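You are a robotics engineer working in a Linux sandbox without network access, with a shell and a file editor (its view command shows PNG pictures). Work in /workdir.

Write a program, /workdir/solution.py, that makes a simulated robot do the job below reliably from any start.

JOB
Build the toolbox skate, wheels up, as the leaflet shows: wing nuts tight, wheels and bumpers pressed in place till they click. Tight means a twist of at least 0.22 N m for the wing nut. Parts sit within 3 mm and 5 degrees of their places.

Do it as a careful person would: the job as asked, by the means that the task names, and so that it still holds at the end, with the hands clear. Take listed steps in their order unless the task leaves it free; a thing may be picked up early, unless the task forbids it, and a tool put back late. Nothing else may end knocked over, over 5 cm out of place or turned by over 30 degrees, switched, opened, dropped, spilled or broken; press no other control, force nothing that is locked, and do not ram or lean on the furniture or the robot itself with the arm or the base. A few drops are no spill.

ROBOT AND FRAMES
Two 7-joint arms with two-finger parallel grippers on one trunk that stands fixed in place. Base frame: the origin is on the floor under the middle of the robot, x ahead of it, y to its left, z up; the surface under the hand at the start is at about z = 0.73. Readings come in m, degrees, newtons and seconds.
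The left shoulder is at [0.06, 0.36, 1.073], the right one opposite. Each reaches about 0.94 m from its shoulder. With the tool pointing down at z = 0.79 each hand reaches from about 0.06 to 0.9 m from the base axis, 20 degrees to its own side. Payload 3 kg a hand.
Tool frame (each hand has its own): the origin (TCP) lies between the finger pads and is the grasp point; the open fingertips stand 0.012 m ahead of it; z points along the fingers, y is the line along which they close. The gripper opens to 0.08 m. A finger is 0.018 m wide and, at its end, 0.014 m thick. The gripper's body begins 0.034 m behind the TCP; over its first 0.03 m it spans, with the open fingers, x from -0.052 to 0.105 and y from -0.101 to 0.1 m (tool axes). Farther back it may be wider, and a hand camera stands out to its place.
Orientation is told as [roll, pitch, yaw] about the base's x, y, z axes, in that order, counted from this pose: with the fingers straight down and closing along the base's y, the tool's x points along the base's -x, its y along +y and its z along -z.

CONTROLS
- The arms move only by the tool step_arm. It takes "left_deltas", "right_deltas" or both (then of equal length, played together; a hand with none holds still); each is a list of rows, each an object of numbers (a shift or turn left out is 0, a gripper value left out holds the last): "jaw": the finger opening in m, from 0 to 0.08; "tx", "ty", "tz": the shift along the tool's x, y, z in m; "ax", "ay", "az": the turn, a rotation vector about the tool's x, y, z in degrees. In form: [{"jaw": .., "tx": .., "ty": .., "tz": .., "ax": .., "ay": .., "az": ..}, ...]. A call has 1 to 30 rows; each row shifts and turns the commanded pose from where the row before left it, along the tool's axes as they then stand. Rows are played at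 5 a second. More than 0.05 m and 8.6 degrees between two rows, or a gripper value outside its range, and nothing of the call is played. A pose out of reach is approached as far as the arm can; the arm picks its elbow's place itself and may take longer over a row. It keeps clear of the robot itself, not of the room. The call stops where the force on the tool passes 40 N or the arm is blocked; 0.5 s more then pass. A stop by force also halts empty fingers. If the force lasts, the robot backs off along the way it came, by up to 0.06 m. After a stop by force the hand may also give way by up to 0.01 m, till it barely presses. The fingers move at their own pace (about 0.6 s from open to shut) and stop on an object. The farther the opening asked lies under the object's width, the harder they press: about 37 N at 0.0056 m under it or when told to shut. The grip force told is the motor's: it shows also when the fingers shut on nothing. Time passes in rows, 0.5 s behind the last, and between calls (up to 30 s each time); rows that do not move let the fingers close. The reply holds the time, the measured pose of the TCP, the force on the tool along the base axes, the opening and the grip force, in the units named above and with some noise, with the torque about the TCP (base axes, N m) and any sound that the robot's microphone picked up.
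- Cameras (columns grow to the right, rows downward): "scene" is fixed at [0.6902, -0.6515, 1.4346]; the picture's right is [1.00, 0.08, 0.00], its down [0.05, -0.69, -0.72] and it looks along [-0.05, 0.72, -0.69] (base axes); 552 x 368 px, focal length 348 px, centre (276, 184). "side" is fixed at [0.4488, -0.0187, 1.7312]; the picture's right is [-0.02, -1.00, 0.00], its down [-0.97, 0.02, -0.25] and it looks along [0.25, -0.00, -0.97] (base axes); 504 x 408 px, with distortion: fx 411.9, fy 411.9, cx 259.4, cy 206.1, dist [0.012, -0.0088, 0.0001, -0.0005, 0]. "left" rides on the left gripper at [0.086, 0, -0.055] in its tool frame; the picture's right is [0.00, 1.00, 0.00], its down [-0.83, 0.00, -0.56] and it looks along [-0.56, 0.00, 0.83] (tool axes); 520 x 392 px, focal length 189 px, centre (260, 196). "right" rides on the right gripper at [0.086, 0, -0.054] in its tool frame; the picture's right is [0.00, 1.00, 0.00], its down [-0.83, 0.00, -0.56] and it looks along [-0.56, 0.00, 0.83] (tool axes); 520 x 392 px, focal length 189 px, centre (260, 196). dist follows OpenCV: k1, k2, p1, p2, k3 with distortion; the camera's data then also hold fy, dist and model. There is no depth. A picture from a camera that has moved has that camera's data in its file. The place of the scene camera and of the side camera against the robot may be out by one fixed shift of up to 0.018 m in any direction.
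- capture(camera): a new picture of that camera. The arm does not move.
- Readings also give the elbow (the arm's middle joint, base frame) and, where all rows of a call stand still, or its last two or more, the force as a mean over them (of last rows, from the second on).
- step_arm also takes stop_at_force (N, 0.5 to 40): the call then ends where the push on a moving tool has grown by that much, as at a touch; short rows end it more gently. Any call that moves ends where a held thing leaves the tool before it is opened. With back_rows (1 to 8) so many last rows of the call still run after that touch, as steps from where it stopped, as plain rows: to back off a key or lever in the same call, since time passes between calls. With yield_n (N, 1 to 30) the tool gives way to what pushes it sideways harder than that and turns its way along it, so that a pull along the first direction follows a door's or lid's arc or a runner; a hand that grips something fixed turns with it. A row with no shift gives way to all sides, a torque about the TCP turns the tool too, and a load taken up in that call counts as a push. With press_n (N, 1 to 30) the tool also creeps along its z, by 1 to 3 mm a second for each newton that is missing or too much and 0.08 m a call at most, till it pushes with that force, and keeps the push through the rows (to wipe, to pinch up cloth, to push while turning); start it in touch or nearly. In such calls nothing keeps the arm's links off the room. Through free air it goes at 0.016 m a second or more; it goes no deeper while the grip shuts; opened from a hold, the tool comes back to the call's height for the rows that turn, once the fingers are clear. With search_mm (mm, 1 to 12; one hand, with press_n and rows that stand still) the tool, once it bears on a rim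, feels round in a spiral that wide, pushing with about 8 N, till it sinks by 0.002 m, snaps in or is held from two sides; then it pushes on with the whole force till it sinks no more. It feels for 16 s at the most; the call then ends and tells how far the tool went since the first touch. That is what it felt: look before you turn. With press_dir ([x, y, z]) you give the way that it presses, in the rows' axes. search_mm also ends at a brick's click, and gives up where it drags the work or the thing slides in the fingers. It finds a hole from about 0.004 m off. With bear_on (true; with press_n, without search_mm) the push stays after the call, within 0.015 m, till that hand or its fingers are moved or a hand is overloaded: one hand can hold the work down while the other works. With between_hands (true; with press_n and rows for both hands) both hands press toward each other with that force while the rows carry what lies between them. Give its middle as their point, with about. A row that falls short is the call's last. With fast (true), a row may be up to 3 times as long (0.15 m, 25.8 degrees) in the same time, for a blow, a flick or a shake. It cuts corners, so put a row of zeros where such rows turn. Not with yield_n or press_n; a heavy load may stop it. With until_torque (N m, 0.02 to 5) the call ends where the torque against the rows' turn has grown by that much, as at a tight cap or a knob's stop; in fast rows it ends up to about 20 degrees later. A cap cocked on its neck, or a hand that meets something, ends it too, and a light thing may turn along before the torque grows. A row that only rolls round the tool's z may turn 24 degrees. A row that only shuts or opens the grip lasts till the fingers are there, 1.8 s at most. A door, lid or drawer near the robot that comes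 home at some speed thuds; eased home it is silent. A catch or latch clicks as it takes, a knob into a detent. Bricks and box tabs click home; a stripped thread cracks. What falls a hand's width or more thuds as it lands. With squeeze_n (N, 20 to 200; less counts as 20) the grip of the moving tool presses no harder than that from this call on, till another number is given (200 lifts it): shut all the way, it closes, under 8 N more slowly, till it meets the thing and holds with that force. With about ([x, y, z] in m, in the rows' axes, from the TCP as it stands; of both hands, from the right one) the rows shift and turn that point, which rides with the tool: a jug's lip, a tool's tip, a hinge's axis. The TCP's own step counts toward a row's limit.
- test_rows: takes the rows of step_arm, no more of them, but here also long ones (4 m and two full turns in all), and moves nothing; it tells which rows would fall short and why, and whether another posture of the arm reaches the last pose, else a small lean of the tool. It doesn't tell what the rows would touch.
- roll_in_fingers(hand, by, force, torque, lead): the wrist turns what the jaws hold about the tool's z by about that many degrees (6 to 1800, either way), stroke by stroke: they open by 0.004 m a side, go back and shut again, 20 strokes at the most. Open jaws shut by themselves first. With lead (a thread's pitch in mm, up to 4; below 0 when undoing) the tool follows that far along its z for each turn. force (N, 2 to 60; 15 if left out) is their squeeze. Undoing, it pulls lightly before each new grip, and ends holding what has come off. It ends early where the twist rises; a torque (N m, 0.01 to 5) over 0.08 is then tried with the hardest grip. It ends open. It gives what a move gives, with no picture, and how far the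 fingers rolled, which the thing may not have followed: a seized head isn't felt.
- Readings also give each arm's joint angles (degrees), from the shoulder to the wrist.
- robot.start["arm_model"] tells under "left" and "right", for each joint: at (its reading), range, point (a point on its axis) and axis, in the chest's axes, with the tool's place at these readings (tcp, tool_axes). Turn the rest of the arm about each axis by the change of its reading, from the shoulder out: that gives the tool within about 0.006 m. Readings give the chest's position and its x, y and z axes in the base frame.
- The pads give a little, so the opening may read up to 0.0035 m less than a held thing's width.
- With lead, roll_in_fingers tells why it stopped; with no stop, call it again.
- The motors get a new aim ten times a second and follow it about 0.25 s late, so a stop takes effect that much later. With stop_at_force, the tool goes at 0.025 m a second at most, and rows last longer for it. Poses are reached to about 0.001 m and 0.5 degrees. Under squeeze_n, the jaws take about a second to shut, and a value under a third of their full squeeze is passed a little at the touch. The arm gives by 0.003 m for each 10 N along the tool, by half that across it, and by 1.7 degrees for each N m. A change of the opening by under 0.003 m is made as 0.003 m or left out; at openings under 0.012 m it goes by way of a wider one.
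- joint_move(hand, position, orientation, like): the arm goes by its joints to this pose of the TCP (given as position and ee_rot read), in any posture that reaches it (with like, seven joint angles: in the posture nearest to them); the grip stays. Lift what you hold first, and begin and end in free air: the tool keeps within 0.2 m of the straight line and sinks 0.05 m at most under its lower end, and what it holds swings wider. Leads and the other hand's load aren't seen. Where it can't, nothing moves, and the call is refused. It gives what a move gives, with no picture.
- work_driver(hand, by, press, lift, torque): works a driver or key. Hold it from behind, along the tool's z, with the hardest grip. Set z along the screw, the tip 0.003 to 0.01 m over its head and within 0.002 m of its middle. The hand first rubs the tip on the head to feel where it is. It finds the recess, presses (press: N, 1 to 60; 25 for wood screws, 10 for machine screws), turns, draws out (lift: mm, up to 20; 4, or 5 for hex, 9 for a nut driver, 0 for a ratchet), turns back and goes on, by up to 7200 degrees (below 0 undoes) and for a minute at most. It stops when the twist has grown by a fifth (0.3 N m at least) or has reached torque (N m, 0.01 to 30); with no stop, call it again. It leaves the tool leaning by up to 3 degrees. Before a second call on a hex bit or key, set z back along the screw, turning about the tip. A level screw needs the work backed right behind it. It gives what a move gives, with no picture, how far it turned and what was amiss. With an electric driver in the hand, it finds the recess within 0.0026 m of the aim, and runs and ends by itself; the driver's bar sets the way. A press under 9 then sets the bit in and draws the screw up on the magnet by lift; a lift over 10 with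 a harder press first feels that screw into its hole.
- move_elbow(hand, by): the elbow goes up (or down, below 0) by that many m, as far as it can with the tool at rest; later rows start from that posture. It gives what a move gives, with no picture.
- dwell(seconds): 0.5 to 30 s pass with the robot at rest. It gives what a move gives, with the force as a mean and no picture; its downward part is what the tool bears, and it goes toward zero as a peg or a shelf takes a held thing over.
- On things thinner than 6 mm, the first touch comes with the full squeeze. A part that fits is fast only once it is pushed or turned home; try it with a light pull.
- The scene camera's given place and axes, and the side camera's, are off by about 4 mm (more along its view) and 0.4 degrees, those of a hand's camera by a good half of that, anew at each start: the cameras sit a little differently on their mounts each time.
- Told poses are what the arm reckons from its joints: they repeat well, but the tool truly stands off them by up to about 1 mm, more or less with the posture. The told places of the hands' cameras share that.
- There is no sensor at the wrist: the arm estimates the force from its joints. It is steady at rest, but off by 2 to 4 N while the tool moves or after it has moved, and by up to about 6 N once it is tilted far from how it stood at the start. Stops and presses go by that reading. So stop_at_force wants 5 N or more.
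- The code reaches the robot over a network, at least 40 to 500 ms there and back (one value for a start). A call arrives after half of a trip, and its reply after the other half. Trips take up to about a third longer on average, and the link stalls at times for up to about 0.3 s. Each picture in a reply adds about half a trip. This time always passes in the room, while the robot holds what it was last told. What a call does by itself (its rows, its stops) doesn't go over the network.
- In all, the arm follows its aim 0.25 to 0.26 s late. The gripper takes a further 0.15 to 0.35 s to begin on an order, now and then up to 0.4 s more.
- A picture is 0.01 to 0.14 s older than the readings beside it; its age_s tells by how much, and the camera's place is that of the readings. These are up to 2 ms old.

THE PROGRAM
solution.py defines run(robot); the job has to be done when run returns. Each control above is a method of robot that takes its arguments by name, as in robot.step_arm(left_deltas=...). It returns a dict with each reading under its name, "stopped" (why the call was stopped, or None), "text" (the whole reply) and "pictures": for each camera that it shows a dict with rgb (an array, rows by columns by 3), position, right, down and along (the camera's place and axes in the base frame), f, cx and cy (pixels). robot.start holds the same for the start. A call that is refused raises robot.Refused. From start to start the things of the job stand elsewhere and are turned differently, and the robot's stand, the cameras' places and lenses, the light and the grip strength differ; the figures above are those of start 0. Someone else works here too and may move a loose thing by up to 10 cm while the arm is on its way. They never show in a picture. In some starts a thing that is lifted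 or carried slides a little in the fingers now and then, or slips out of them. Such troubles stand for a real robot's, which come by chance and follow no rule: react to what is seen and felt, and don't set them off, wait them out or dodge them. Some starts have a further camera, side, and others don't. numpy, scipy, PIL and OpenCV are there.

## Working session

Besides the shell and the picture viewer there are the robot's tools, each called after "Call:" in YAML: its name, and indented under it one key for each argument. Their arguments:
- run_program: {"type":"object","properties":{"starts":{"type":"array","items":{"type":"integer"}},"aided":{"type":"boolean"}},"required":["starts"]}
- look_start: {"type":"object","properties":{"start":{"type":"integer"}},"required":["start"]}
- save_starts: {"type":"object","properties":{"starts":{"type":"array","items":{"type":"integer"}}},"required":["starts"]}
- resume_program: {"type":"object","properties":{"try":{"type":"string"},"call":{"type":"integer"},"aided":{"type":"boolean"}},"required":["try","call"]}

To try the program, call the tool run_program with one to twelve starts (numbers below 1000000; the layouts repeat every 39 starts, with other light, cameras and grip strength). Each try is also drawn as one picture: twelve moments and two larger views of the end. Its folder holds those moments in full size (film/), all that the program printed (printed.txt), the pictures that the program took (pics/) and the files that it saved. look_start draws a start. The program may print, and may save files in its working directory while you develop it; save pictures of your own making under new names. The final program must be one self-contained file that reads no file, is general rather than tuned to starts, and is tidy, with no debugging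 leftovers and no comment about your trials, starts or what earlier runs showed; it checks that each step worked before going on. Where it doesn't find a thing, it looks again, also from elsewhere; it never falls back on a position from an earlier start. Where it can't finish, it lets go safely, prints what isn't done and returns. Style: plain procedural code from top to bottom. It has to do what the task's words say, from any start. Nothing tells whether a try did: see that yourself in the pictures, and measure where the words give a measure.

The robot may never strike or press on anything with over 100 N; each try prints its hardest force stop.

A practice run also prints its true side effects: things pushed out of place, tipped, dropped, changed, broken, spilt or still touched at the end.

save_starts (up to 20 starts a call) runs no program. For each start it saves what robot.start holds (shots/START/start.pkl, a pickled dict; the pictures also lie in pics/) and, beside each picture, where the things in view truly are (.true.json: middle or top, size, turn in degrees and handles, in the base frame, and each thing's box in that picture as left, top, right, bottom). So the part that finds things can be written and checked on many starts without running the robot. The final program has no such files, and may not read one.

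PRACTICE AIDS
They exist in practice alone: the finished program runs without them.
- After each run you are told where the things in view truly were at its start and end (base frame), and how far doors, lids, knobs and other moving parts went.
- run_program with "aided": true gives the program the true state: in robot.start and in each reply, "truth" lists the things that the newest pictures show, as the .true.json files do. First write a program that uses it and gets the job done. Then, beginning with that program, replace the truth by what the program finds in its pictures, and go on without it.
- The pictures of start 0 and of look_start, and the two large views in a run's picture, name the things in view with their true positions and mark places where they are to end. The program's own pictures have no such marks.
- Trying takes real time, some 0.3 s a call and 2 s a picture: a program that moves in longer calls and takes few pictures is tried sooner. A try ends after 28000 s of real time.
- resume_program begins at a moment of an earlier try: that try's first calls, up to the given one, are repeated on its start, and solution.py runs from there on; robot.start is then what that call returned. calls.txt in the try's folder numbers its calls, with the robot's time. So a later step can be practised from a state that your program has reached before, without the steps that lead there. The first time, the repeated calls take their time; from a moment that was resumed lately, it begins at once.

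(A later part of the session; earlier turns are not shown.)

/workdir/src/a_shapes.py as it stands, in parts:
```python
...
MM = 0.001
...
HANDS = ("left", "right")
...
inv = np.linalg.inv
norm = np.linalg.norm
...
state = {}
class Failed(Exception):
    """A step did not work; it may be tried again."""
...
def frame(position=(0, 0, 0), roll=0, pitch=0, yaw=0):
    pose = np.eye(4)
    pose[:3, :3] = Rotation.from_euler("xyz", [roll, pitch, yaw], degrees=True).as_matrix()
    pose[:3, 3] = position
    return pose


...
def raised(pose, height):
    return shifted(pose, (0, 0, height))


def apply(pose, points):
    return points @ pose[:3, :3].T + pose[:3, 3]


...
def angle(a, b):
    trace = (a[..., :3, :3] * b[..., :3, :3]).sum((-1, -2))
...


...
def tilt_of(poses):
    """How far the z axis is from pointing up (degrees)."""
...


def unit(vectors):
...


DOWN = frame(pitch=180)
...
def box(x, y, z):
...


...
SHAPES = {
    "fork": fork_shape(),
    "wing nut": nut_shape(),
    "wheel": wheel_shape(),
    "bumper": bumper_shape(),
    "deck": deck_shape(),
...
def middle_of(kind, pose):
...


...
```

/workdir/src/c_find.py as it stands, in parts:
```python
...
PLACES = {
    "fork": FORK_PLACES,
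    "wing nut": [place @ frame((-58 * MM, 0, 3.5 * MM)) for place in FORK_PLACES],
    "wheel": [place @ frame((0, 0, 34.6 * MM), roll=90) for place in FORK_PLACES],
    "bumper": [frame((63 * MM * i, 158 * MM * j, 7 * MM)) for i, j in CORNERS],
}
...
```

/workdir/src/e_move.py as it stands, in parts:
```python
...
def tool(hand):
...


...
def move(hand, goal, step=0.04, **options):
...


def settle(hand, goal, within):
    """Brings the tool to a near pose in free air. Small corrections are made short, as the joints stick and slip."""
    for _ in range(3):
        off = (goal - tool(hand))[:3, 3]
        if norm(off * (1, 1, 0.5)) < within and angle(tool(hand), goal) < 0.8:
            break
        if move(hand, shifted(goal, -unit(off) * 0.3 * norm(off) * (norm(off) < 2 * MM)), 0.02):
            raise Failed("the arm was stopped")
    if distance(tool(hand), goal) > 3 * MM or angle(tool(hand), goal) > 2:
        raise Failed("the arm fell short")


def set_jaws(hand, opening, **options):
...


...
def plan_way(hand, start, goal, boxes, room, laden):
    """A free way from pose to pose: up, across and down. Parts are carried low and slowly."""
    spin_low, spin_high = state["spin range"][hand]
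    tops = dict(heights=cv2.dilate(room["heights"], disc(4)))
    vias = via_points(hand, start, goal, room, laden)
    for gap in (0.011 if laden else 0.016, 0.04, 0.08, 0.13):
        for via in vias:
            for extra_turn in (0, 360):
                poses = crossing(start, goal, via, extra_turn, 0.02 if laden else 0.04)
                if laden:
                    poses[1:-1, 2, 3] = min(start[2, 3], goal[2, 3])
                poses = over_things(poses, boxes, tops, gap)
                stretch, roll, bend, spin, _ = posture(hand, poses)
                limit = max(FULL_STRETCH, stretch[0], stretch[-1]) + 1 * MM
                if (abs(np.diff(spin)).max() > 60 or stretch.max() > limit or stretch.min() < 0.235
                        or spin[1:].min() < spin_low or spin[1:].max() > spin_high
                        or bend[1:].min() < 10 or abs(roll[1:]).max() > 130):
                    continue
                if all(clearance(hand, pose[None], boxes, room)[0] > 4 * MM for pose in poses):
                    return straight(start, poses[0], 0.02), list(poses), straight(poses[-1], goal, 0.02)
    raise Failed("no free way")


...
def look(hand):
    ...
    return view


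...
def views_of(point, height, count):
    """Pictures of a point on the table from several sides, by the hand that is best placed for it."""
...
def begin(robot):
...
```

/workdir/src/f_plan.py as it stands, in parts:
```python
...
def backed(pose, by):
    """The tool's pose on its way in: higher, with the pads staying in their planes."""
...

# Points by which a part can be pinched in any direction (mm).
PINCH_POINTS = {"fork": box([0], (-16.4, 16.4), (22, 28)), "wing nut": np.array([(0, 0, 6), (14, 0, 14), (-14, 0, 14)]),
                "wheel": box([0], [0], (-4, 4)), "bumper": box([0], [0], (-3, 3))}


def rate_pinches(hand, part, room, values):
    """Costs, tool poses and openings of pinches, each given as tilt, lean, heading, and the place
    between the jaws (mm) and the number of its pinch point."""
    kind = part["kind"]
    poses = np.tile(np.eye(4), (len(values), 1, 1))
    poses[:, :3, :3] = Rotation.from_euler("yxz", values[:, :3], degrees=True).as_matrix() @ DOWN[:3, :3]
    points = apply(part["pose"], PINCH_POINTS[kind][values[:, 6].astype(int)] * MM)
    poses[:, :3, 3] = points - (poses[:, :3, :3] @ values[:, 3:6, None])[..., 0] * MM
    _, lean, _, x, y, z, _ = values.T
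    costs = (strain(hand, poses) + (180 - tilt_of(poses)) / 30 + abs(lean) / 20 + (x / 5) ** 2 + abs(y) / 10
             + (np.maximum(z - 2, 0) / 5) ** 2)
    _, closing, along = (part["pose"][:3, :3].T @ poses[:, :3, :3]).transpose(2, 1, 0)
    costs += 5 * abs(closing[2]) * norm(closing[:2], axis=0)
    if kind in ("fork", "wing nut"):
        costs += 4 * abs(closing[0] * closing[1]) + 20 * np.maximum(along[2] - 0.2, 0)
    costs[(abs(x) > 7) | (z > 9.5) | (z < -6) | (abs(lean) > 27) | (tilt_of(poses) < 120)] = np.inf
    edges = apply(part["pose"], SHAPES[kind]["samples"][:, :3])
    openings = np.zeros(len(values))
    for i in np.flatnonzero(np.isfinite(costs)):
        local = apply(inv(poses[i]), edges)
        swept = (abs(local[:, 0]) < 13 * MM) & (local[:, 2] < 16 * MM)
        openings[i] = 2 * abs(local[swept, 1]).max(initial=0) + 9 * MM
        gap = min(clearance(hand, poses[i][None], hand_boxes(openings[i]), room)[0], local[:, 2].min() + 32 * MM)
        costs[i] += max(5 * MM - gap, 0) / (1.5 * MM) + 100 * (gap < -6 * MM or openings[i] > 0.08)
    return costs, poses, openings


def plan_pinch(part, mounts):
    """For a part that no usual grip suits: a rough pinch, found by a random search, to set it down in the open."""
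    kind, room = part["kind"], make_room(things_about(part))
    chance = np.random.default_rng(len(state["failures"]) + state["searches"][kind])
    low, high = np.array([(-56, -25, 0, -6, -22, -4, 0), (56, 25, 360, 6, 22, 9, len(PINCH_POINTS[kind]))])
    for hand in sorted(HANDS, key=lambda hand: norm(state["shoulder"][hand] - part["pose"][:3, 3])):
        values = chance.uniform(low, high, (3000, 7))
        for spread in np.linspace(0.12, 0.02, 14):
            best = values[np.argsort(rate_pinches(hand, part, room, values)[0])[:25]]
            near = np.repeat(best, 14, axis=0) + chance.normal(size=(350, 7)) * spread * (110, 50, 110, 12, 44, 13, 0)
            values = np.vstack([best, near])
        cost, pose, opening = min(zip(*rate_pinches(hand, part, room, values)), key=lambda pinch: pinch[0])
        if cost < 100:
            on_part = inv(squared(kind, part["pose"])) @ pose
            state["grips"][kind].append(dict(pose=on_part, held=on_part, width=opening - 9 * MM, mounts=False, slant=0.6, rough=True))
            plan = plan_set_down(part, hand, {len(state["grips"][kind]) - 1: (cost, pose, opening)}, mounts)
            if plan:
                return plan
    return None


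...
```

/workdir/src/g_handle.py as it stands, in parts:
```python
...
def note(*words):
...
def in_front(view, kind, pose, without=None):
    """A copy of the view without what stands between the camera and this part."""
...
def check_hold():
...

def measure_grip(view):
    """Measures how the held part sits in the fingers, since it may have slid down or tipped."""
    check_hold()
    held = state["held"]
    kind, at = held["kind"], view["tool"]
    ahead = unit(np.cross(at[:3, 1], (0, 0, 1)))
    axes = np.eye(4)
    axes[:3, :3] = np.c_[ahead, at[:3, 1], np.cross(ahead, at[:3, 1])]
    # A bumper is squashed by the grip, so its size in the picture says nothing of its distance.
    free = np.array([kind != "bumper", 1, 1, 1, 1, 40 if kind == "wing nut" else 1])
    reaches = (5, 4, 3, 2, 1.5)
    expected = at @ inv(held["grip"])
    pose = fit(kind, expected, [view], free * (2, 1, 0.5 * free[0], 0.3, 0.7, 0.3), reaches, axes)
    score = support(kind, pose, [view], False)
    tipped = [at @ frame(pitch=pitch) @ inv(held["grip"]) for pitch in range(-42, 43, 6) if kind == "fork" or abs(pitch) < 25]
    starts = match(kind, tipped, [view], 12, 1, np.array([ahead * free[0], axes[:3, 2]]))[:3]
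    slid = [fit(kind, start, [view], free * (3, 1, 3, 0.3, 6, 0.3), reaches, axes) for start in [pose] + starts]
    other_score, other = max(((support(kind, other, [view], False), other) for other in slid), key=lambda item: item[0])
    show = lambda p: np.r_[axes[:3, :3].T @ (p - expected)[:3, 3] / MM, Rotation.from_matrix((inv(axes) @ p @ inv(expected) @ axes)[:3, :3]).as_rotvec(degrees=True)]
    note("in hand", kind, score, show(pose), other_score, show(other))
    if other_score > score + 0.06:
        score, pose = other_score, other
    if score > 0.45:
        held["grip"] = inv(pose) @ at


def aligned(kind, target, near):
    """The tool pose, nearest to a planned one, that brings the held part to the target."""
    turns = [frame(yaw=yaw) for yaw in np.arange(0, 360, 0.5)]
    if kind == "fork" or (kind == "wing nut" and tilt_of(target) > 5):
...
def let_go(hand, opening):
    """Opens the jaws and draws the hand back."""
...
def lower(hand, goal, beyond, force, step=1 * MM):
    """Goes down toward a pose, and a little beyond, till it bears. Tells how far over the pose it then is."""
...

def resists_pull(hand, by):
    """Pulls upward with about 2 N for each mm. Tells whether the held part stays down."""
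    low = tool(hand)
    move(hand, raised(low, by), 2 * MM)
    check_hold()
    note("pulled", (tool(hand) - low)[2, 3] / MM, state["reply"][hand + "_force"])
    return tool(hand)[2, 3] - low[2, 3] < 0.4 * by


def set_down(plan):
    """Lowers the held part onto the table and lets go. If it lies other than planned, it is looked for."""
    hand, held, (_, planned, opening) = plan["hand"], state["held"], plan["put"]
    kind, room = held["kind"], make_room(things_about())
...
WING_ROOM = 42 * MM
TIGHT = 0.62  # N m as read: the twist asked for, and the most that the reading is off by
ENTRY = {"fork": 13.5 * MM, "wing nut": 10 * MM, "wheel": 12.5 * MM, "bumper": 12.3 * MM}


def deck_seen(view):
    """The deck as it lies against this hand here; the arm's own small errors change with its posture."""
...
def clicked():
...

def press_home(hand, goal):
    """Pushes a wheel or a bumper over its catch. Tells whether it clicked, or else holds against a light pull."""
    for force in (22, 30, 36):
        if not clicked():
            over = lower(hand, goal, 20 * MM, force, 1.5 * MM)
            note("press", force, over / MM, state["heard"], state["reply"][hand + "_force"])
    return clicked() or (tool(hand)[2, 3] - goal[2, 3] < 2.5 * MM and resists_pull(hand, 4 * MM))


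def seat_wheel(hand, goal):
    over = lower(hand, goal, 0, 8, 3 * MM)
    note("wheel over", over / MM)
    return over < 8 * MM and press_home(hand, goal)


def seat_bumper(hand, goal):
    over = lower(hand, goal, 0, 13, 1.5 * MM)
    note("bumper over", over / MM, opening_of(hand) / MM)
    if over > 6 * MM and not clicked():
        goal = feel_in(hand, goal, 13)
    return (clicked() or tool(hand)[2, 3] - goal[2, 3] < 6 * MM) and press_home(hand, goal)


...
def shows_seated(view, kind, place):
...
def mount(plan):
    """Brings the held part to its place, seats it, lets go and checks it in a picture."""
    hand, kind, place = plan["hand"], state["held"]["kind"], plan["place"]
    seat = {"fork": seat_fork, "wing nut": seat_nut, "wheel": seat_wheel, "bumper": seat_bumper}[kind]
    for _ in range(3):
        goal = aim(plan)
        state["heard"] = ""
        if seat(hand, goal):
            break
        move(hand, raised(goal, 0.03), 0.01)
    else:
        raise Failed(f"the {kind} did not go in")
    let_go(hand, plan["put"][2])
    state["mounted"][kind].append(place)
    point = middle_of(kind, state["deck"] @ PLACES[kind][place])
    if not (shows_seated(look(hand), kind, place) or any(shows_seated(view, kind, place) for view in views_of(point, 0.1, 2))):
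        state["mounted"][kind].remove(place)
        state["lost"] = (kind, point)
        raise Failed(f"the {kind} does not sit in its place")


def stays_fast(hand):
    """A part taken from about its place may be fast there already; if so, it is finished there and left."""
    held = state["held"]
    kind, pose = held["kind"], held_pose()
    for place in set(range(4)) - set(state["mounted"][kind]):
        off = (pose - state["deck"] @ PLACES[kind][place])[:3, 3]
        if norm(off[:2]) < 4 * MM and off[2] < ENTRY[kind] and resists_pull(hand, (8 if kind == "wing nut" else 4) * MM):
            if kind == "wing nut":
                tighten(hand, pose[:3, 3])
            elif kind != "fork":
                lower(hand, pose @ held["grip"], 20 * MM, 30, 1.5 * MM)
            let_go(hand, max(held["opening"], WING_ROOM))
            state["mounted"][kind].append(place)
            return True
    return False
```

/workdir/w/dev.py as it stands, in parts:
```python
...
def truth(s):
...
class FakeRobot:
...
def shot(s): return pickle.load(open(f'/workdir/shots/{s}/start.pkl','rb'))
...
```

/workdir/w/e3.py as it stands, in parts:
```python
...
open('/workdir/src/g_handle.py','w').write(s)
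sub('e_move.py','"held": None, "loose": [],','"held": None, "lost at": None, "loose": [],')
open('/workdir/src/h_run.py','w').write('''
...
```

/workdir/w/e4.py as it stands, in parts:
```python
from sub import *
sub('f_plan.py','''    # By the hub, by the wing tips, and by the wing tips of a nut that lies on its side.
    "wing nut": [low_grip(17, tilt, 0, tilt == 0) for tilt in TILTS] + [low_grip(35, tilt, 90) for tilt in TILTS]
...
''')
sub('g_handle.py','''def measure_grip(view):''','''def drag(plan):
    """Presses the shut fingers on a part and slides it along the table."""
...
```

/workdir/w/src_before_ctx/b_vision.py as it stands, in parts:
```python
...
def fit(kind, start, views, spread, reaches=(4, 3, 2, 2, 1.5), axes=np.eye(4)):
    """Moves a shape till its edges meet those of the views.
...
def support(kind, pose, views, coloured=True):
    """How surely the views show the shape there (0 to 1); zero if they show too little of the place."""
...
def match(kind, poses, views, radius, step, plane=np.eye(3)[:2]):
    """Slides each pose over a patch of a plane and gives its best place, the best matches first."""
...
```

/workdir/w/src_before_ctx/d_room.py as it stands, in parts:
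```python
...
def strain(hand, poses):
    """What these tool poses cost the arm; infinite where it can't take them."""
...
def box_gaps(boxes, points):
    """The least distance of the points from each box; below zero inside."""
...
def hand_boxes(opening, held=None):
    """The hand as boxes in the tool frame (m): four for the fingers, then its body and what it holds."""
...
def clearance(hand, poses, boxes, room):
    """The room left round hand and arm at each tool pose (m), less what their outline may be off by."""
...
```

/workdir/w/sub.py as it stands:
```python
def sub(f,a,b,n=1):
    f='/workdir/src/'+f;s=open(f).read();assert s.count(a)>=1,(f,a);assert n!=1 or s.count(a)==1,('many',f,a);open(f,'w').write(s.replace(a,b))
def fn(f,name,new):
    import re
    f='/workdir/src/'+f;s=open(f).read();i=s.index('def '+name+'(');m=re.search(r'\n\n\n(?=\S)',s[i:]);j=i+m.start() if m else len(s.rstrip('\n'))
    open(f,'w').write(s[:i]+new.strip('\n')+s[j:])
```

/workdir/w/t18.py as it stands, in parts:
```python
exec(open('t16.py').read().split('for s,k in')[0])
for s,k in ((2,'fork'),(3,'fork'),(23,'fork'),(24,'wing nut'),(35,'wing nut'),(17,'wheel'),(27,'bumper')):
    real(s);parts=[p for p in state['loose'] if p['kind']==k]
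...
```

View /workdir/w/m.png

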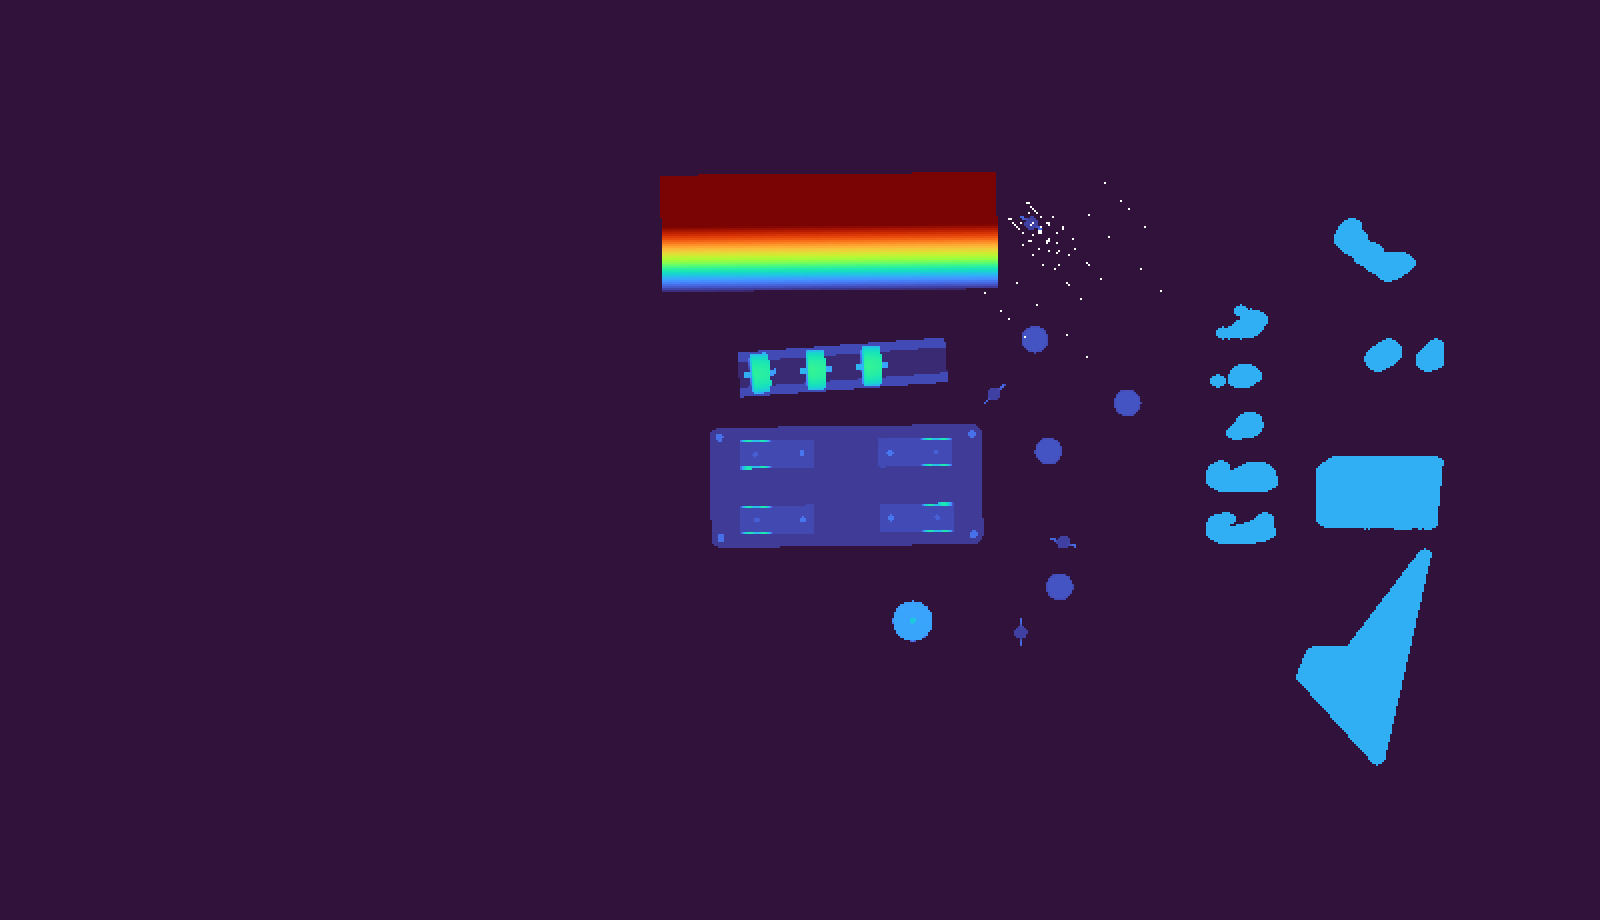

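```bash
cd /workdir/src; cat > /tmp/e1.py <<'E'
from sub import *
sub('e_move.py','''        if norm(off * (1, 1, 0.5)) < within and angle(tool(hand), goal) < 0.8:
            break
''','''        if norm(off * (1, 1, 0.5)) < within and angle(tool(hand), goal) < 0.8:
            return
''')
sub('e_move.py','''    for gap in (0.011 if laden else 0.016, 0.04, 0.08, 0.13):
''','''    for gap, climb in ([(0.011, 0.07), (0.011, 1)] if laden else [(0.016, 1)]) + [(0.04, 1), (0.08, 1), (0.13, 1)]:
''')
sub('e_move.py','''                        or bend[1:].min() < 10 or abs(roll[1:]).max() > 130):
''','''                        or bend[1:].min() < 10 or abs(roll[1:]).max() > 130
                        or poses[:, 2, 3].max() > max(start[2, 3], goal[2, 3]) + climb):
''')
fn('g_handle.py','measure_grip','''
def measure_grip(view):
    """Measures how the held part sits in the fingers, since it may have slid down or tipped."""
    check_hold()
    held = state["held"]
    kind, at = held["kind"], view["tool"]
    ahead = unit(np.cross(at[:3, 1], (0, 0, 1)))
    axes = np.eye(4)
    axes[:3, :3] = np.c_[ahead, at[:3, 1], np.cross(ahead, at[:3, 1])]
    squeeze = np.clip(1 - (view["opening"] + 1.5 * MM) / held["width"], 0, 0.2) if kind == "bumper" else 0
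    squash = np.diag([1 + 0.25 * squeeze, 1 - squeeze, 1, 1])
    in_tool = inv(held["grip"]) @ squash
    view = in_front(view, kind, at @ in_tool)
    free = np.array([1, 1, 1, 1, 1, 40 if kind == "wing nut" else 1])
    reaches = (5, 4, 3, 2, 1.5)
    expected = at @ in_tool
    pose = fit(kind, expected, [view], free * (2, 1, 0.5, 0.3, 0.7, 0.3), reaches, axes)
    score = support(kind, pose, [view], False)
    tipped = [at @ frame(pitch=pitch) @ in_tool for pitch in range(-42, 43, 6) if kind == "fork" or abs(pitch) < 25]
    starts = match(kind, tipped, [view], 12, 1, np.array([ahead, axes[:3, 2]]))[:3]
    slid = [fit(kind, start, [view], free * (3, 1, 3, 0.3, 6, 0.3), reaches, axes) for start in [pose] + starts]
    other_score, other = max(((support(kind, other, [view], False), other) for other in slid), key=lambda item: item[0])
    show = lambda p: np.r_[axes[:3, :3].T @ (p - expected)[:3, 3] / MM, Rotation.from_matrix((inv(axes) @ p @ inv(expected) @ axes)[:3, :3]).as_rotvec(degrees=True)]
    note("in hand", kind, score, show(pose), other_score, show(other))
    if other_score > score + 0.06:
        score, pose = other_score, other
    if score > 0.45:
        held["grip"] = squash @ inv(pose) @ at
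''')
fn('g_handle.py','resists_pull','''
def resists_pull(hand, by):
    """Pulls upward with about 2 N for each mm. Tells whether the held part stays down, and eases off if so."""
    low = tool(hand)
    stopped = move(hand, raised(low, by), 2 * MM)
    check_hold()
    note("pulled", (tool(hand) - low)[2, 3] / MM, state["reply"][hand + "_force"])
    stays = tool(hand)[2, 3] - low[2, 3] < 0.4 * by
    if stays and not stopped:
        move(hand, raised(tool(hand), -by), 4 * MM)
    return stays
''')
fn('g_handle.py','press_home','''
def push_home(hand, kind, place):
    """Pushes a part that rests on its catch down with the shut fingertips, till it clicks."""
    part = deck_seen(look(hand)) @ PLACES[kind][place]
    goal = tool(hand)
    tip = np.array([-9 * np.clip(goal[2, 0] / 0.1, -1, 1), 0, 12]) * MM
    goal[:3, 3] = part[:3, 3] + (0, 0, TOP[kind]) - goal[:3, :3] @ tip
    set_jaws(hand, 0)
    settle(hand, raised(goal, ENTRY[kind] + 3 * MM), 1 * MM)
    for force in (8, 26, 33):
        if not clicked():
            over = lower(hand, goal, 16 * MM, force, 1 * MM)
            note("push", force, over / MM, state["heard"], state["reply"][hand + "_force"], state["reply"]["stopped"])
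    move(hand, raised(goal, 0.035), 0.015)
    set_jaws(hand, 0.05)
''')
fn('g_handle.py','seat_wheel','''
def press_in(hand, goal):
    if not clicked():
        over = lower(hand, goal, 12 * MM, 22, 1.5 * MM)
        note("press", over / MM, state["heard"], state["reply"][hand + "_force"])
    return clicked() or tool(hand)[2, 3] - goal[2, 3] < 8 * MM


def seat_wheel(hand, goal):
    over = lower(hand, goal, 0, 8, 3 * MM)
    note("wheel over", over / MM)
    return over < 8 * MM and press_in(hand, goal)
''')
sub('g_handle.py','< 6 * MM) and press_home(hand, goal)','< 6 * MM) and press_in(hand, goal)')
sub('g_handle.py','''"bumper": 12.3 * MM}
''','''"bumper": 12.3 * MM}
TOP = {"wheel": 25 * MM, "bumper": 7 * MM}  # over the middle of the parts that click
''')
sub('g_handle.py','''    let_go(hand, plan["put"][2])
    state["mounted"][kind].append(place)
    point = middle_of(kind, state["deck"] @ PLACES[kind][place])
    if not (shows_seated(look(hand), kind, place) or any(shows_seated(view, kind, place) for view in views_of(point, 0.1, 2))):
        state["mounted"][kind].remove(place)
        state["lost"] = (kind, point)
        raise Failed(f"the {kind} does not sit in its place")
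''','''    let_go(hand, plan["put"][2])
    point = middle_of(kind, state["deck"] @ PLACES[kind][place])
    state["lost"] = (kind, point)
    if kind in TOP and not clicked():
        push_home(hand, kind, place)
        if not clicked():
            raise Failed(f"the {kind} did not click")
    state["mounted"][kind].append(place)
    if not (shows_seated(look(hand), kind, place) or any(shows_seated(view, kind, place) for view in views_of(point, 0.1, 2))):
        state["mounted"][kind].remove(place)
        raise Failed(f"the {kind} does not sit in its place")
    state["lost"] = None
''')
sub('g_handle.py','''            elif kind != "fork":
                lower(hand, pose @ held["grip"], 20 * MM, 30, 1.5 * MM)
            let_go(hand, max(held["opening"], WING_ROOM))
''','''            let_go(hand, max(held["opening"], WING_ROOM))
            if kind in TOP:
                state["heard"] = ""
                push_home(hand, kind, place)
''')
E
PYTHONPATH=/workdir/w python3 /tmp/e1.py; cd ../w; cat t16.py | head -30; grep -n "PLACES" -A8 ../src/c_find.py | head -40
```

```text
__name__='x';exec(open('t8.py').read())
import itertools
def real(s):
    setup(s);st=pickle.load(open(f'st{s}.pkl','rb'))
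    for k in ('deck','tray','leaflet','clutter','table'): state[k]=st[k]
    for p in state['loose']: state['clutter']&=norm(GRID-middle_of(p['kind'],p['pose'])[:2],axis=2)>.045
def P(centre,closing,askew,lean,tilt,back): return frame(np.array(centre)*MM,yaw=closing+askew)@frame(roll=lean)@frame(pitch=tilt)@DOWN@frame((0,0,-back*MM))
for s,k in ((24,'wing nut'),(35,'wing nut')):
    real(s);part=max((p for p in state['loose'] if p['kind']==k),key=lambda p:p['pose'][0,3]);h='left' if k=='fork' else 'right'
    state['loose']=[p for p in state['loose'] if KINDS.index(p['kind'])>=KINDS.index(k)]
    room=make_room(things_about(part));C=[]
    if k=='fork': fam=[((0,0,24),c,36,40) for c in (0,180)]+[((0,y,24),c,35,36 if y==0 else 4) for y in (0,16.4,-16.4) for c in (90,-90)]
    else: fam=[((0,0,z),c,17,17) for c in (0,180) for z in (12,16)]+[((0,0,z),c,35,6) for c in (90,-90) for z in (16,)]
    for (ce,cl,w,dp),a,l,t,b in itertools.product(fam,(0,15,-15,30,-30,45,-45),(0,10,-10,20,-20),range(-56,57,8),(0,4,8,12)):
        span=(w*np.cos(np.radians(a))+dp*abs(np.sin(np.radians(a))))+20*abs(np.sin(np.radians(l)))
        C.append(((ce,cl,a,l,t,b),part['pose']@P(ce,cl,a,l,t,b),span))
    T=np.array([c[1] for c in C]);S=strain(h,T);str_=posture(h,T)[0];ok=[]
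    for i in np.where(np.isfinite(S))[0]:
        g=clearance(h,T[i][None],hand_boxes((C[i][2]+9)*MM),room)[0]
        if g>.0005: ok.append((S[i]+max(.005-g,0)/.0025+abs(C[i][0][2])/30+abs(C[i][0][3])/10+C[i][0][5]/8,C[i][0],round(str_[i],4),round(g*1000,1)))
    print(s,part['pose'][:3,3],round(yaw_of(part['pose'])),'leaflet',state['leaflet'][:3,3],len(C),np.isfinite(S).sum(),len(ok))
    for o in sorted(ok)[:12]: print('   %.1f'%o[0],*o[1:])
11:FORK_PLACES = [frame((41 * MM * i, 113 * MM * j, 0), yaw=90 * j) for i, j in CORNERS]
12:PLACES = {
13:    "fork": FORK_PLACES,
14:    "wing nut": [place @ frame((-58 * MM, 0, 3.5 * MM)) for place in FORK_PLACES],
15:    "wheel": [place @ frame((0, 0, 34.6 * MM), roll=90) for place in FORK_PLACES],
16-    "bumper": [frame((63 * MM * i, 158 * MM * j, 7 * MM)) for i, j in CORNERS],
17-}
18-
19-# How a loose part may rest: its pose, and the turns about the vertical that make it look different.
20-RESTS = {
21-    "fork": [(resting("fork"), range(0, 360, 8))],
22-    "wing nut": [(resting("wing nut"), range(0, 180, 12))],
23-    "wheel": [(resting("wheel"), [0]), (resting("wheel", height=6), [0]),
--
169:    return [(kind, state["deck"] @ PLACES[kind][i]) for kind in KINDS for i in state["mounted"][kind]]
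170-
171-
172-def known_parts(without=None):
173-    return mounted_parts() + [(part["kind"], part["pose"]) for part in state["loose"] if part is not without]
174-
175-
176-def missing(kind):
177-    """How many parts of a kind are not accounted for."""
```

```bash
cd /workdir/w; cat > t23.py <<'E'
exec(open('t16.py').read().split('for s,k in')[0])
for s in range(39):
    tr=truth(s)
    begin(FakeRobot(shot(s)))
    for t in tr:
        if t['name'] in NAME.values():
            d=min(norm((np.array(t['centre'])-state['shoulder'][h])[:2]) for h in HANDS)
            if d>0.83: print(s,t['name'],np.round(t['centre'],3),'yaw',t['yaw'],'tilt',t.get('tilt'),'d %.3f'%d)
E
python3 t23.py; ls st*.pkl | wc -l; sed -n 1,60p ../runs/014_start3/notes.txt | cut -c1-140
```

```text
0 wing nut [ 0.891 -0.244  0.739] yaw 138.0 tilt 0 d 0.839
2 wheel fork [0.92  0.296 0.751] yaw 143.0 tilt 0 d 0.862
2 corner bumper [ 0.887 -0.245  0.737] yaw 99.0 tilt 0 d 0.835
3 wheel fork [0.947 0.308 0.751] yaw 167.0 tilt 0 d 0.888
3 skate wheel [ 0.855 -0.007  0.756] yaw -1.0 tilt 90 d 0.870
4 skate wheel [0.842 0.054 0.76 ] yaw -91.0 tilt 4 d 0.840
4 skate wheel [ 0.841 -0.016  0.76 ] yaw -91.0 tilt 4 d 0.853
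10 wing nut [ 0.905 -0.37   0.739] yaw -80.0 tilt 0 d 0.845
14 skate wheel [ 0.924 -0.285  0.75 ] yaw -81.0 tilt 90 d 0.867
18 wing nut [ 0.868 -0.139  0.739] yaw 70.0 tilt 0 d 0.838
21 wheel fork [0.89  0.217 0.751] yaw 89.0 tilt 0 d 0.842
23 wheel fork [0.917 0.439 0.751] yaw -129.0 tilt 0 d 0.861
23 skate wheel [ 0.84  -0.048  0.75 ] yaw 92.0 tilt 90 d 0.840
23 corner bumper [ 0.9   -0.197  0.737] yaw -78.0 tilt 0 d 0.856
24 wing nut [ 0.919 -0.29   0.739] yaw -123.0 tilt 0 d 0.862
25 skate wheel [0.892 0.253 0.75 ] yaw -142.0 tilt 90 d 0.839
27 corner bumper [ 0.927 -0.357  0.737] yaw 20.0 tilt 0 d 0.867
29 corner bumper [ 0.903 -0.255  0.737] yaw -172.0 tilt 0 d 0.850
30 corner bumper [ 0.913 -0.213  0.737] yaw 150.0 tilt 0 d 0.866
31 skate wheel [ 0.835 -0.04   0.75 ] yaw -113.0 tilt 90 d 0.838
34 wing nut [ 0.914 -0.337  0.739] yaw -45.0 tilt 0 d 0.854
35 wing nut [ 0.911 -0.207  0.739] yaw -52.0 tilt 0 d 0.864
36 wheel fork [0.898 0.303 0.751] yaw 82.0 tilt 0 d 0.840
38 wheel fork [0.921 0.316 0.751] yaw 32.0 tilt 0 d 0.862
13
1 4s unwind [-13.6 -6.9 -26.3 140.3 -4.0 46.2 -26.8]
2 6s unwound [-34.7 -6.3 -5.0 140.6 -1.1 45.4 -28.9]
18 38s elbow 32.84 [-28.1 34.6 62.4 115.3 -38.5 53.7 -130.3]
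19 40s elbow 9.76 [3.4 19.4 27.1 117.4 -12.2 45.7 -147.2] [-0.1 -0.9 0.2]
20 40s PLAN fork left None 42 5.77 [0.949 0.310 0.752]
22 70s refind fork 0.72 [-1.8 -0.5 0.0] 0.32
24 75s grip fork 0.00 30.60 [0.3 -0.3 0.6]
25 77s FAILED the jaws missed the fork
30 88s spot fork [1.000 0.310 0.738] 0.74
30 88s PLAN fork left 2 13 0.94 [0.681 0.290 0.752]
32 93s refind fork 0.69 [0.5 -0.3 0.1] 0.20
34 98s grip fork 36.10 39.90 [0.6 0.5 -0.9]
36 104s in hand fork 0.79 [-0.3 0.3 0.2 -0.1 -1.2 -0.1] 0.86 [-1.6 0.4 1.6 -0.0 -0.6 -0.1]
36 104s deck [0.8 0.6] [0.3 0.7 0.4]
40 110s fork over 0.65
42 113s deck [0.8 0.8] [0.3 0.2 0.4]
42 113s seat fork 0.62 [-0.3 -1.0 0.0]
42 113s PLAN fork left 0 13 1.22 [0.492 0.036 0.752]
44 118s refind fork 0.80 [0.2 0.8 0.1] 0.29
46 123s grip fork 36.10 39.60 [-0.3 0.2 0.3]
48 129s in hand fork 0.82 [-0.6 0.4 0.1 -0.0 -0.2 0.0] 0.86 [-1.5 0.5 0.7 -0.1 -0.1 -0.0]
48 129s deck [0.8 0.5] [-0.3 -0.3 0.3]
51 134s fork over 0.44
53 136s deck [0.8 0.7] [-0.4 -0.0 0.6]
53 136s seat fork 0.69 [-0.3 -0.6 0.0]
53 136s PLAN fork left 3 18 3.60 [0.581 0.243 0.752]
55 140s refind fork 0.74 [0.2 -0.5 0.0] 0.62
58 146s grip fork 36.10 40.40 [-0.6 0.2 -0.1]
60 153s in hand fork 0.59 [1.4 0.3 0.1 0.0 -0.0 0.1] 0.73 [0.9 0.6 1.4 0.0 -0.8 0.2]
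60 153s deck [0.9 0.3] [-0.3 -0.2 0.6]
62 157s fork over 1.16
64 160s deck [0.9 0.4] [-0.3 -0.1 0.3]
64 160s seat fork 0.69 [0.5 0.8 0.0]
64 160s LOOK
78 189s elbow -27.35 [-23.4 34.2 47.7 111.0 -33.2 49.2 -18.2]
79 191s elbow -5.07 [10.2 24.4 11.0 112.5 -6.4 43.4 -35.2] [0.7 0.3 -0.1]
82 195s spot fork [0.320 -0.168 0.738] 0.39
82 195s spot fork [0.330 0.177 0.738] 0.30
82 195s spot fork [0.313 -0.210 0.738] 0.29
82 195s spot fork [0.333 0.220 0.738] 0.26
82 195s spot fork [0.320 -0.125 0.738] 0.24
82 195s spot fork [0.328 0.135 0.738] 0.24
82 195s spot fork [0.313 -0.253 0.738] 0.23
82 195s spot fork [0.293 -0.405 0.738] 0.22
82 195s LOOK
96 230s elbow 27.46 [-8.1 40.6 39.8 96.1 -30.8 54.4 7.9]
97 232s elbow 13.96 [6.3 35.1 22.0 97.0 -16.0 50.8 -0.4] [0.1 -0.2 0.5]
100 236s spot fork [0.995 0.307 0.738] 0.60
106 252s tumbled 0.58 0.16 [997.7 306.7 750.6] 84.73
106 252s LOOK
118 281s elbow -25.26 [-1.2 53.7 27.6 67.7 -29.5 51.1 20.0]
119 282s elbow -17.63 [4.0 51.7 19.1 68.3 -21.0 49.2 16.4] [0.1 0.0 0.4]
121 286s elbow -27.26 [-0.4 49.6 32.6 76.8 -27.9 61.3 -48.9]
122 288s elbow -9.29 [14.1 45.1 11.6 77.7 -9.7 58.1 -57.5] [0.0 0.1 -0.7]
125 292s spot fork [0.965 0.285 0.738] 0.49
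127 306s elbow 28.83 [-9.1 69.3 25.6 54.3 -30.6 47.8 -83.8]
128 307s elbow 21.53 [-5.8 67.8 18.9 55.0 -22.8 46.2 -86.3] [-0.9 0.2 -0.3]
133 316s tumbled 0.26 0.13 [986.6 306.9 740.2] 140.90
133 316s spot fork [1.010 0.320 0.738] 0.44
139 328s tumbled 0.58 0.15 [999.0 298.1 740.3] 111.84
```

```bash
cd /workdir/src; cat > /tmp/e2.py <<'E'
from sub import *
sub('f_plan.py','''# Points by which a part can be pinched in any direction (mm).
PINCH_POINTS = {"fork": box([0], (-16.4, 16.4), (22, 28)), "wing nut": np.array([(0, 0, 6), (14, 0, 14), (-14, 0, 14)]),
                "wheel": box([0], [0], (-4, 4)), "bumper": box([0], [0], (-3, 3))}
''','''# Points by which a part can be pinched (mm).
PINCH_POINTS = {"fork": np.vstack([box((-8, 8), (-16.4, 16.4), (24, 33)), box((-60, -35), (-10, 10), [1.75])]),
                "wing nut": np.array([(0, 0, 6), (13, 0, 13), (-13, 0, 13)]),
                "wheel": box([0], [0], (-4, 4)), "bumper": box([0], [0], (-3, 3))}


def body_points(kind):
    """Points on a part's edges and all through it."""
    body = SHAPES[kind]
    grid = box(*(np.arange(low + 1 * MM, high, 3 * MM) for low, high in zip(body["corners"].min(0), body["corners"].max(0))))
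    depth = np.min([(grid @ planes[:, :3].T + planes[:, 3]).max(1) for planes in body["planes"]], axis=0)
    points = np.vstack([body["samples"][:, :3], grid[(depth < 0) & (depth > -3 * MM)]])
    return points[np.unique(np.rint(points / (4 * MM)), axis=0, return_index=True)[1]]
''')
fn('f_plan.py','rate_pinches','''
def rate_pinches(hand, part, room, values):
    """Costs and tool poses of pinches. Each is given as tilt, lean, heading, the place of its pinch point
    between the jaws and their opening (mm), and the number of that point."""
    kind = part["kind"]
    _, lean, _, x, y, z, opening, number = values.T
    points = PINCH_POINTS[kind][number.astype(int)]
    poses = np.tile(np.eye(4), (len(values), 1, 1))
    poses[:, :3, :3] = Rotation.from_euler("yxz", values[:, :3], degrees=True).as_matrix() @ DOWN[:3, :3]
    poses[:, :3, 3] = apply(part["pose"], points * MM) - (poses[:, :3, :3] @ values[:, 3:6, None])[..., 0] * MM
    costs = (strain(hand, poses) + (180 - tilt_of(poses)) / 30 + abs(lean) / 20 + (x / 5) ** 2 + abs(y) / 10
             + (np.maximum(z - 2, 0) / 5) ** 2 + opening / 80)
    _, closing, along = (part["pose"][:3, :3].T @ poses[:, :3, :3]).transpose(2, 1, 0)
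    costs += 5 * abs(closing[2]) * norm(closing[:2], axis=0)
    if kind in ("fork", "wing nut"):
        costs += 4 * abs(closing[0] * closing[1]) + 20 * np.maximum(along[2] - 0.2, 0)
    if kind == "fork":  # It is taken by the faces of its sheet: the slanted edges would squeeze it out.
        costs[abs(np.where(points[:, 2] < 5, closing[2], closing[1])) < 0.74] = np.inf
    costs[(abs(x) > 7) | (abs(y) > opening / 2 - 2) | (z > 9.5) | (z < -6) | (opening > 80) | (opening < 14)
          | (abs(lean) > 33) | (tilt_of(poses) < 120)] = np.inf
    body = apply(part["pose"], body_points(kind))
    for i in np.flatnonzero(np.isfinite(costs)):
        boxes = hand_boxes(opening[i] * MM)
        on_way_in = np.vstack([apply(inv(backed(poses[i], back)), body) for back in (0, 0.012, 0.024)])
        gaps = np.array([box_gaps(boxes[:5], on_way_in).min(), clearance(hand, poses[i][None], boxes, room)[0]])
        costs[i] += np.maximum(4.5 * MM - gaps, 0).sum() / (1.5 * MM) + 100 * (gaps < (1 * MM, -6 * MM)).any()
    return costs, poses
''')
sub('f_plan.py','''    low, high = np.array([(-56, -25, 0, -6, -22, -4, 0), (56, 25, 360, 6, 22, 9, len(PINCH_POINTS[kind]))])
''','''    low, high = np.array([(-56, -33, 0, -6, -22, -4, 18, 0), (56, 33, 360, 6, 22, 9, 80, len(PINCH_POINTS[kind]))])
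''')
sub('f_plan.py','''        values = chance.uniform(low, high, (3000, 7))
        for spread in np.linspace(0.12, 0.02, 14):
''','''        values = chance.uniform(low, high, (40000 if kind == "fork" else 8000, 8))
        for spread in np.linspace(0.12, 0.02, 14):
''')
sub('f_plan.py','size=(350, 7)) * spread * (110, 50, 110, 12, 44, 13, 0)','size=(350, 8)) * spread * (110, 50, 110, 12, 44, 13, 50, 0)')
sub('f_plan.py','''        cost, pose, opening = min(zip(*rate_pinches(hand, part, room, values)), key=lambda pinch: pinch[0])
''','''        cost, pose, opening = min(zip(*rate_pinches(hand, part, room, values), values[:, 6] * MM), key=lambda pinch: pinch[0])
''')
E
PYTHONPATH=/workdir/w python3 /tmp/e2.py; cd ../w; sed -i "s/(23,'fork'),/(23,'fork'),(21,'fork'),/" t18.py; ls st*.pkl | tr '\n' ' '; time python3 t18.py
```

```text
st14.pkl st16.pkl st17.pkl st18.pkl st19.pkl st2.pkl st23.pkl st24.pkl st27.pkl st3.pkl st35.pkl st38.pkl st5.pkl 2 fork left tcp in part [ -8. -19.  35.] closing [-0.03  0.95  0.31] tilt 21 open 24 gap 4.9 stretch 0.696 cost 4.4 [0.478 0.113 0.73 ] 0  14s
2 fork left tcp in part [ -8. -18.  35.] closing [ 0.01 -0.95 -0.32] tilt 21 open 22 gap 4.5 stretch 0.697 cost 4.3 [0.481 0.058 0.73 ] 0  14s
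3 fork left tcp in part [ -8. -21.  35.] closing [0.   0.88 0.47] tilt 28 open 29 gap 13.4 stretch 0.710 cost 7.6 [0.528 0.096 0.73 ] 0  11s
3 fork left tcp in part [  8. -20.  34.] closing [0.67 0.74 0.05] tilt 38 open 29 gap 11.3 stretch 0.713 cost 7.0 [0.528 0.096 0.73 ] 0  9s
23 fork left tcp in part [-10. -18.  36.] closing [-0.15  0.99  0.01] tilt 38 open 18 gap 12.6 stretch 0.707 cost 4.2 [0.454 0.122 0.73 ] 0  10s
23 fork left tcp in part [-10. -17.  35.] closing [-0.15  0.99  0.01] tilt 40 open 15 gap 8.9 stretch 0.707 cost 4.2 [0.454 0.122 0.73 ] 0  10sTraceback (most recent call last):
  File "/workdir/w/t18.py", line 3, in <module>
    real(s);parts=[p for p in state['loose'] if p['kind']==k]
    ~~~~^^^
  File "<string>", line 4, in real
FileNotFoundError: [Errno 2] No such file or directory: 'st21.pkl'

real	1m9.038s
user	1m8.792s
sys	0m0.228s
```

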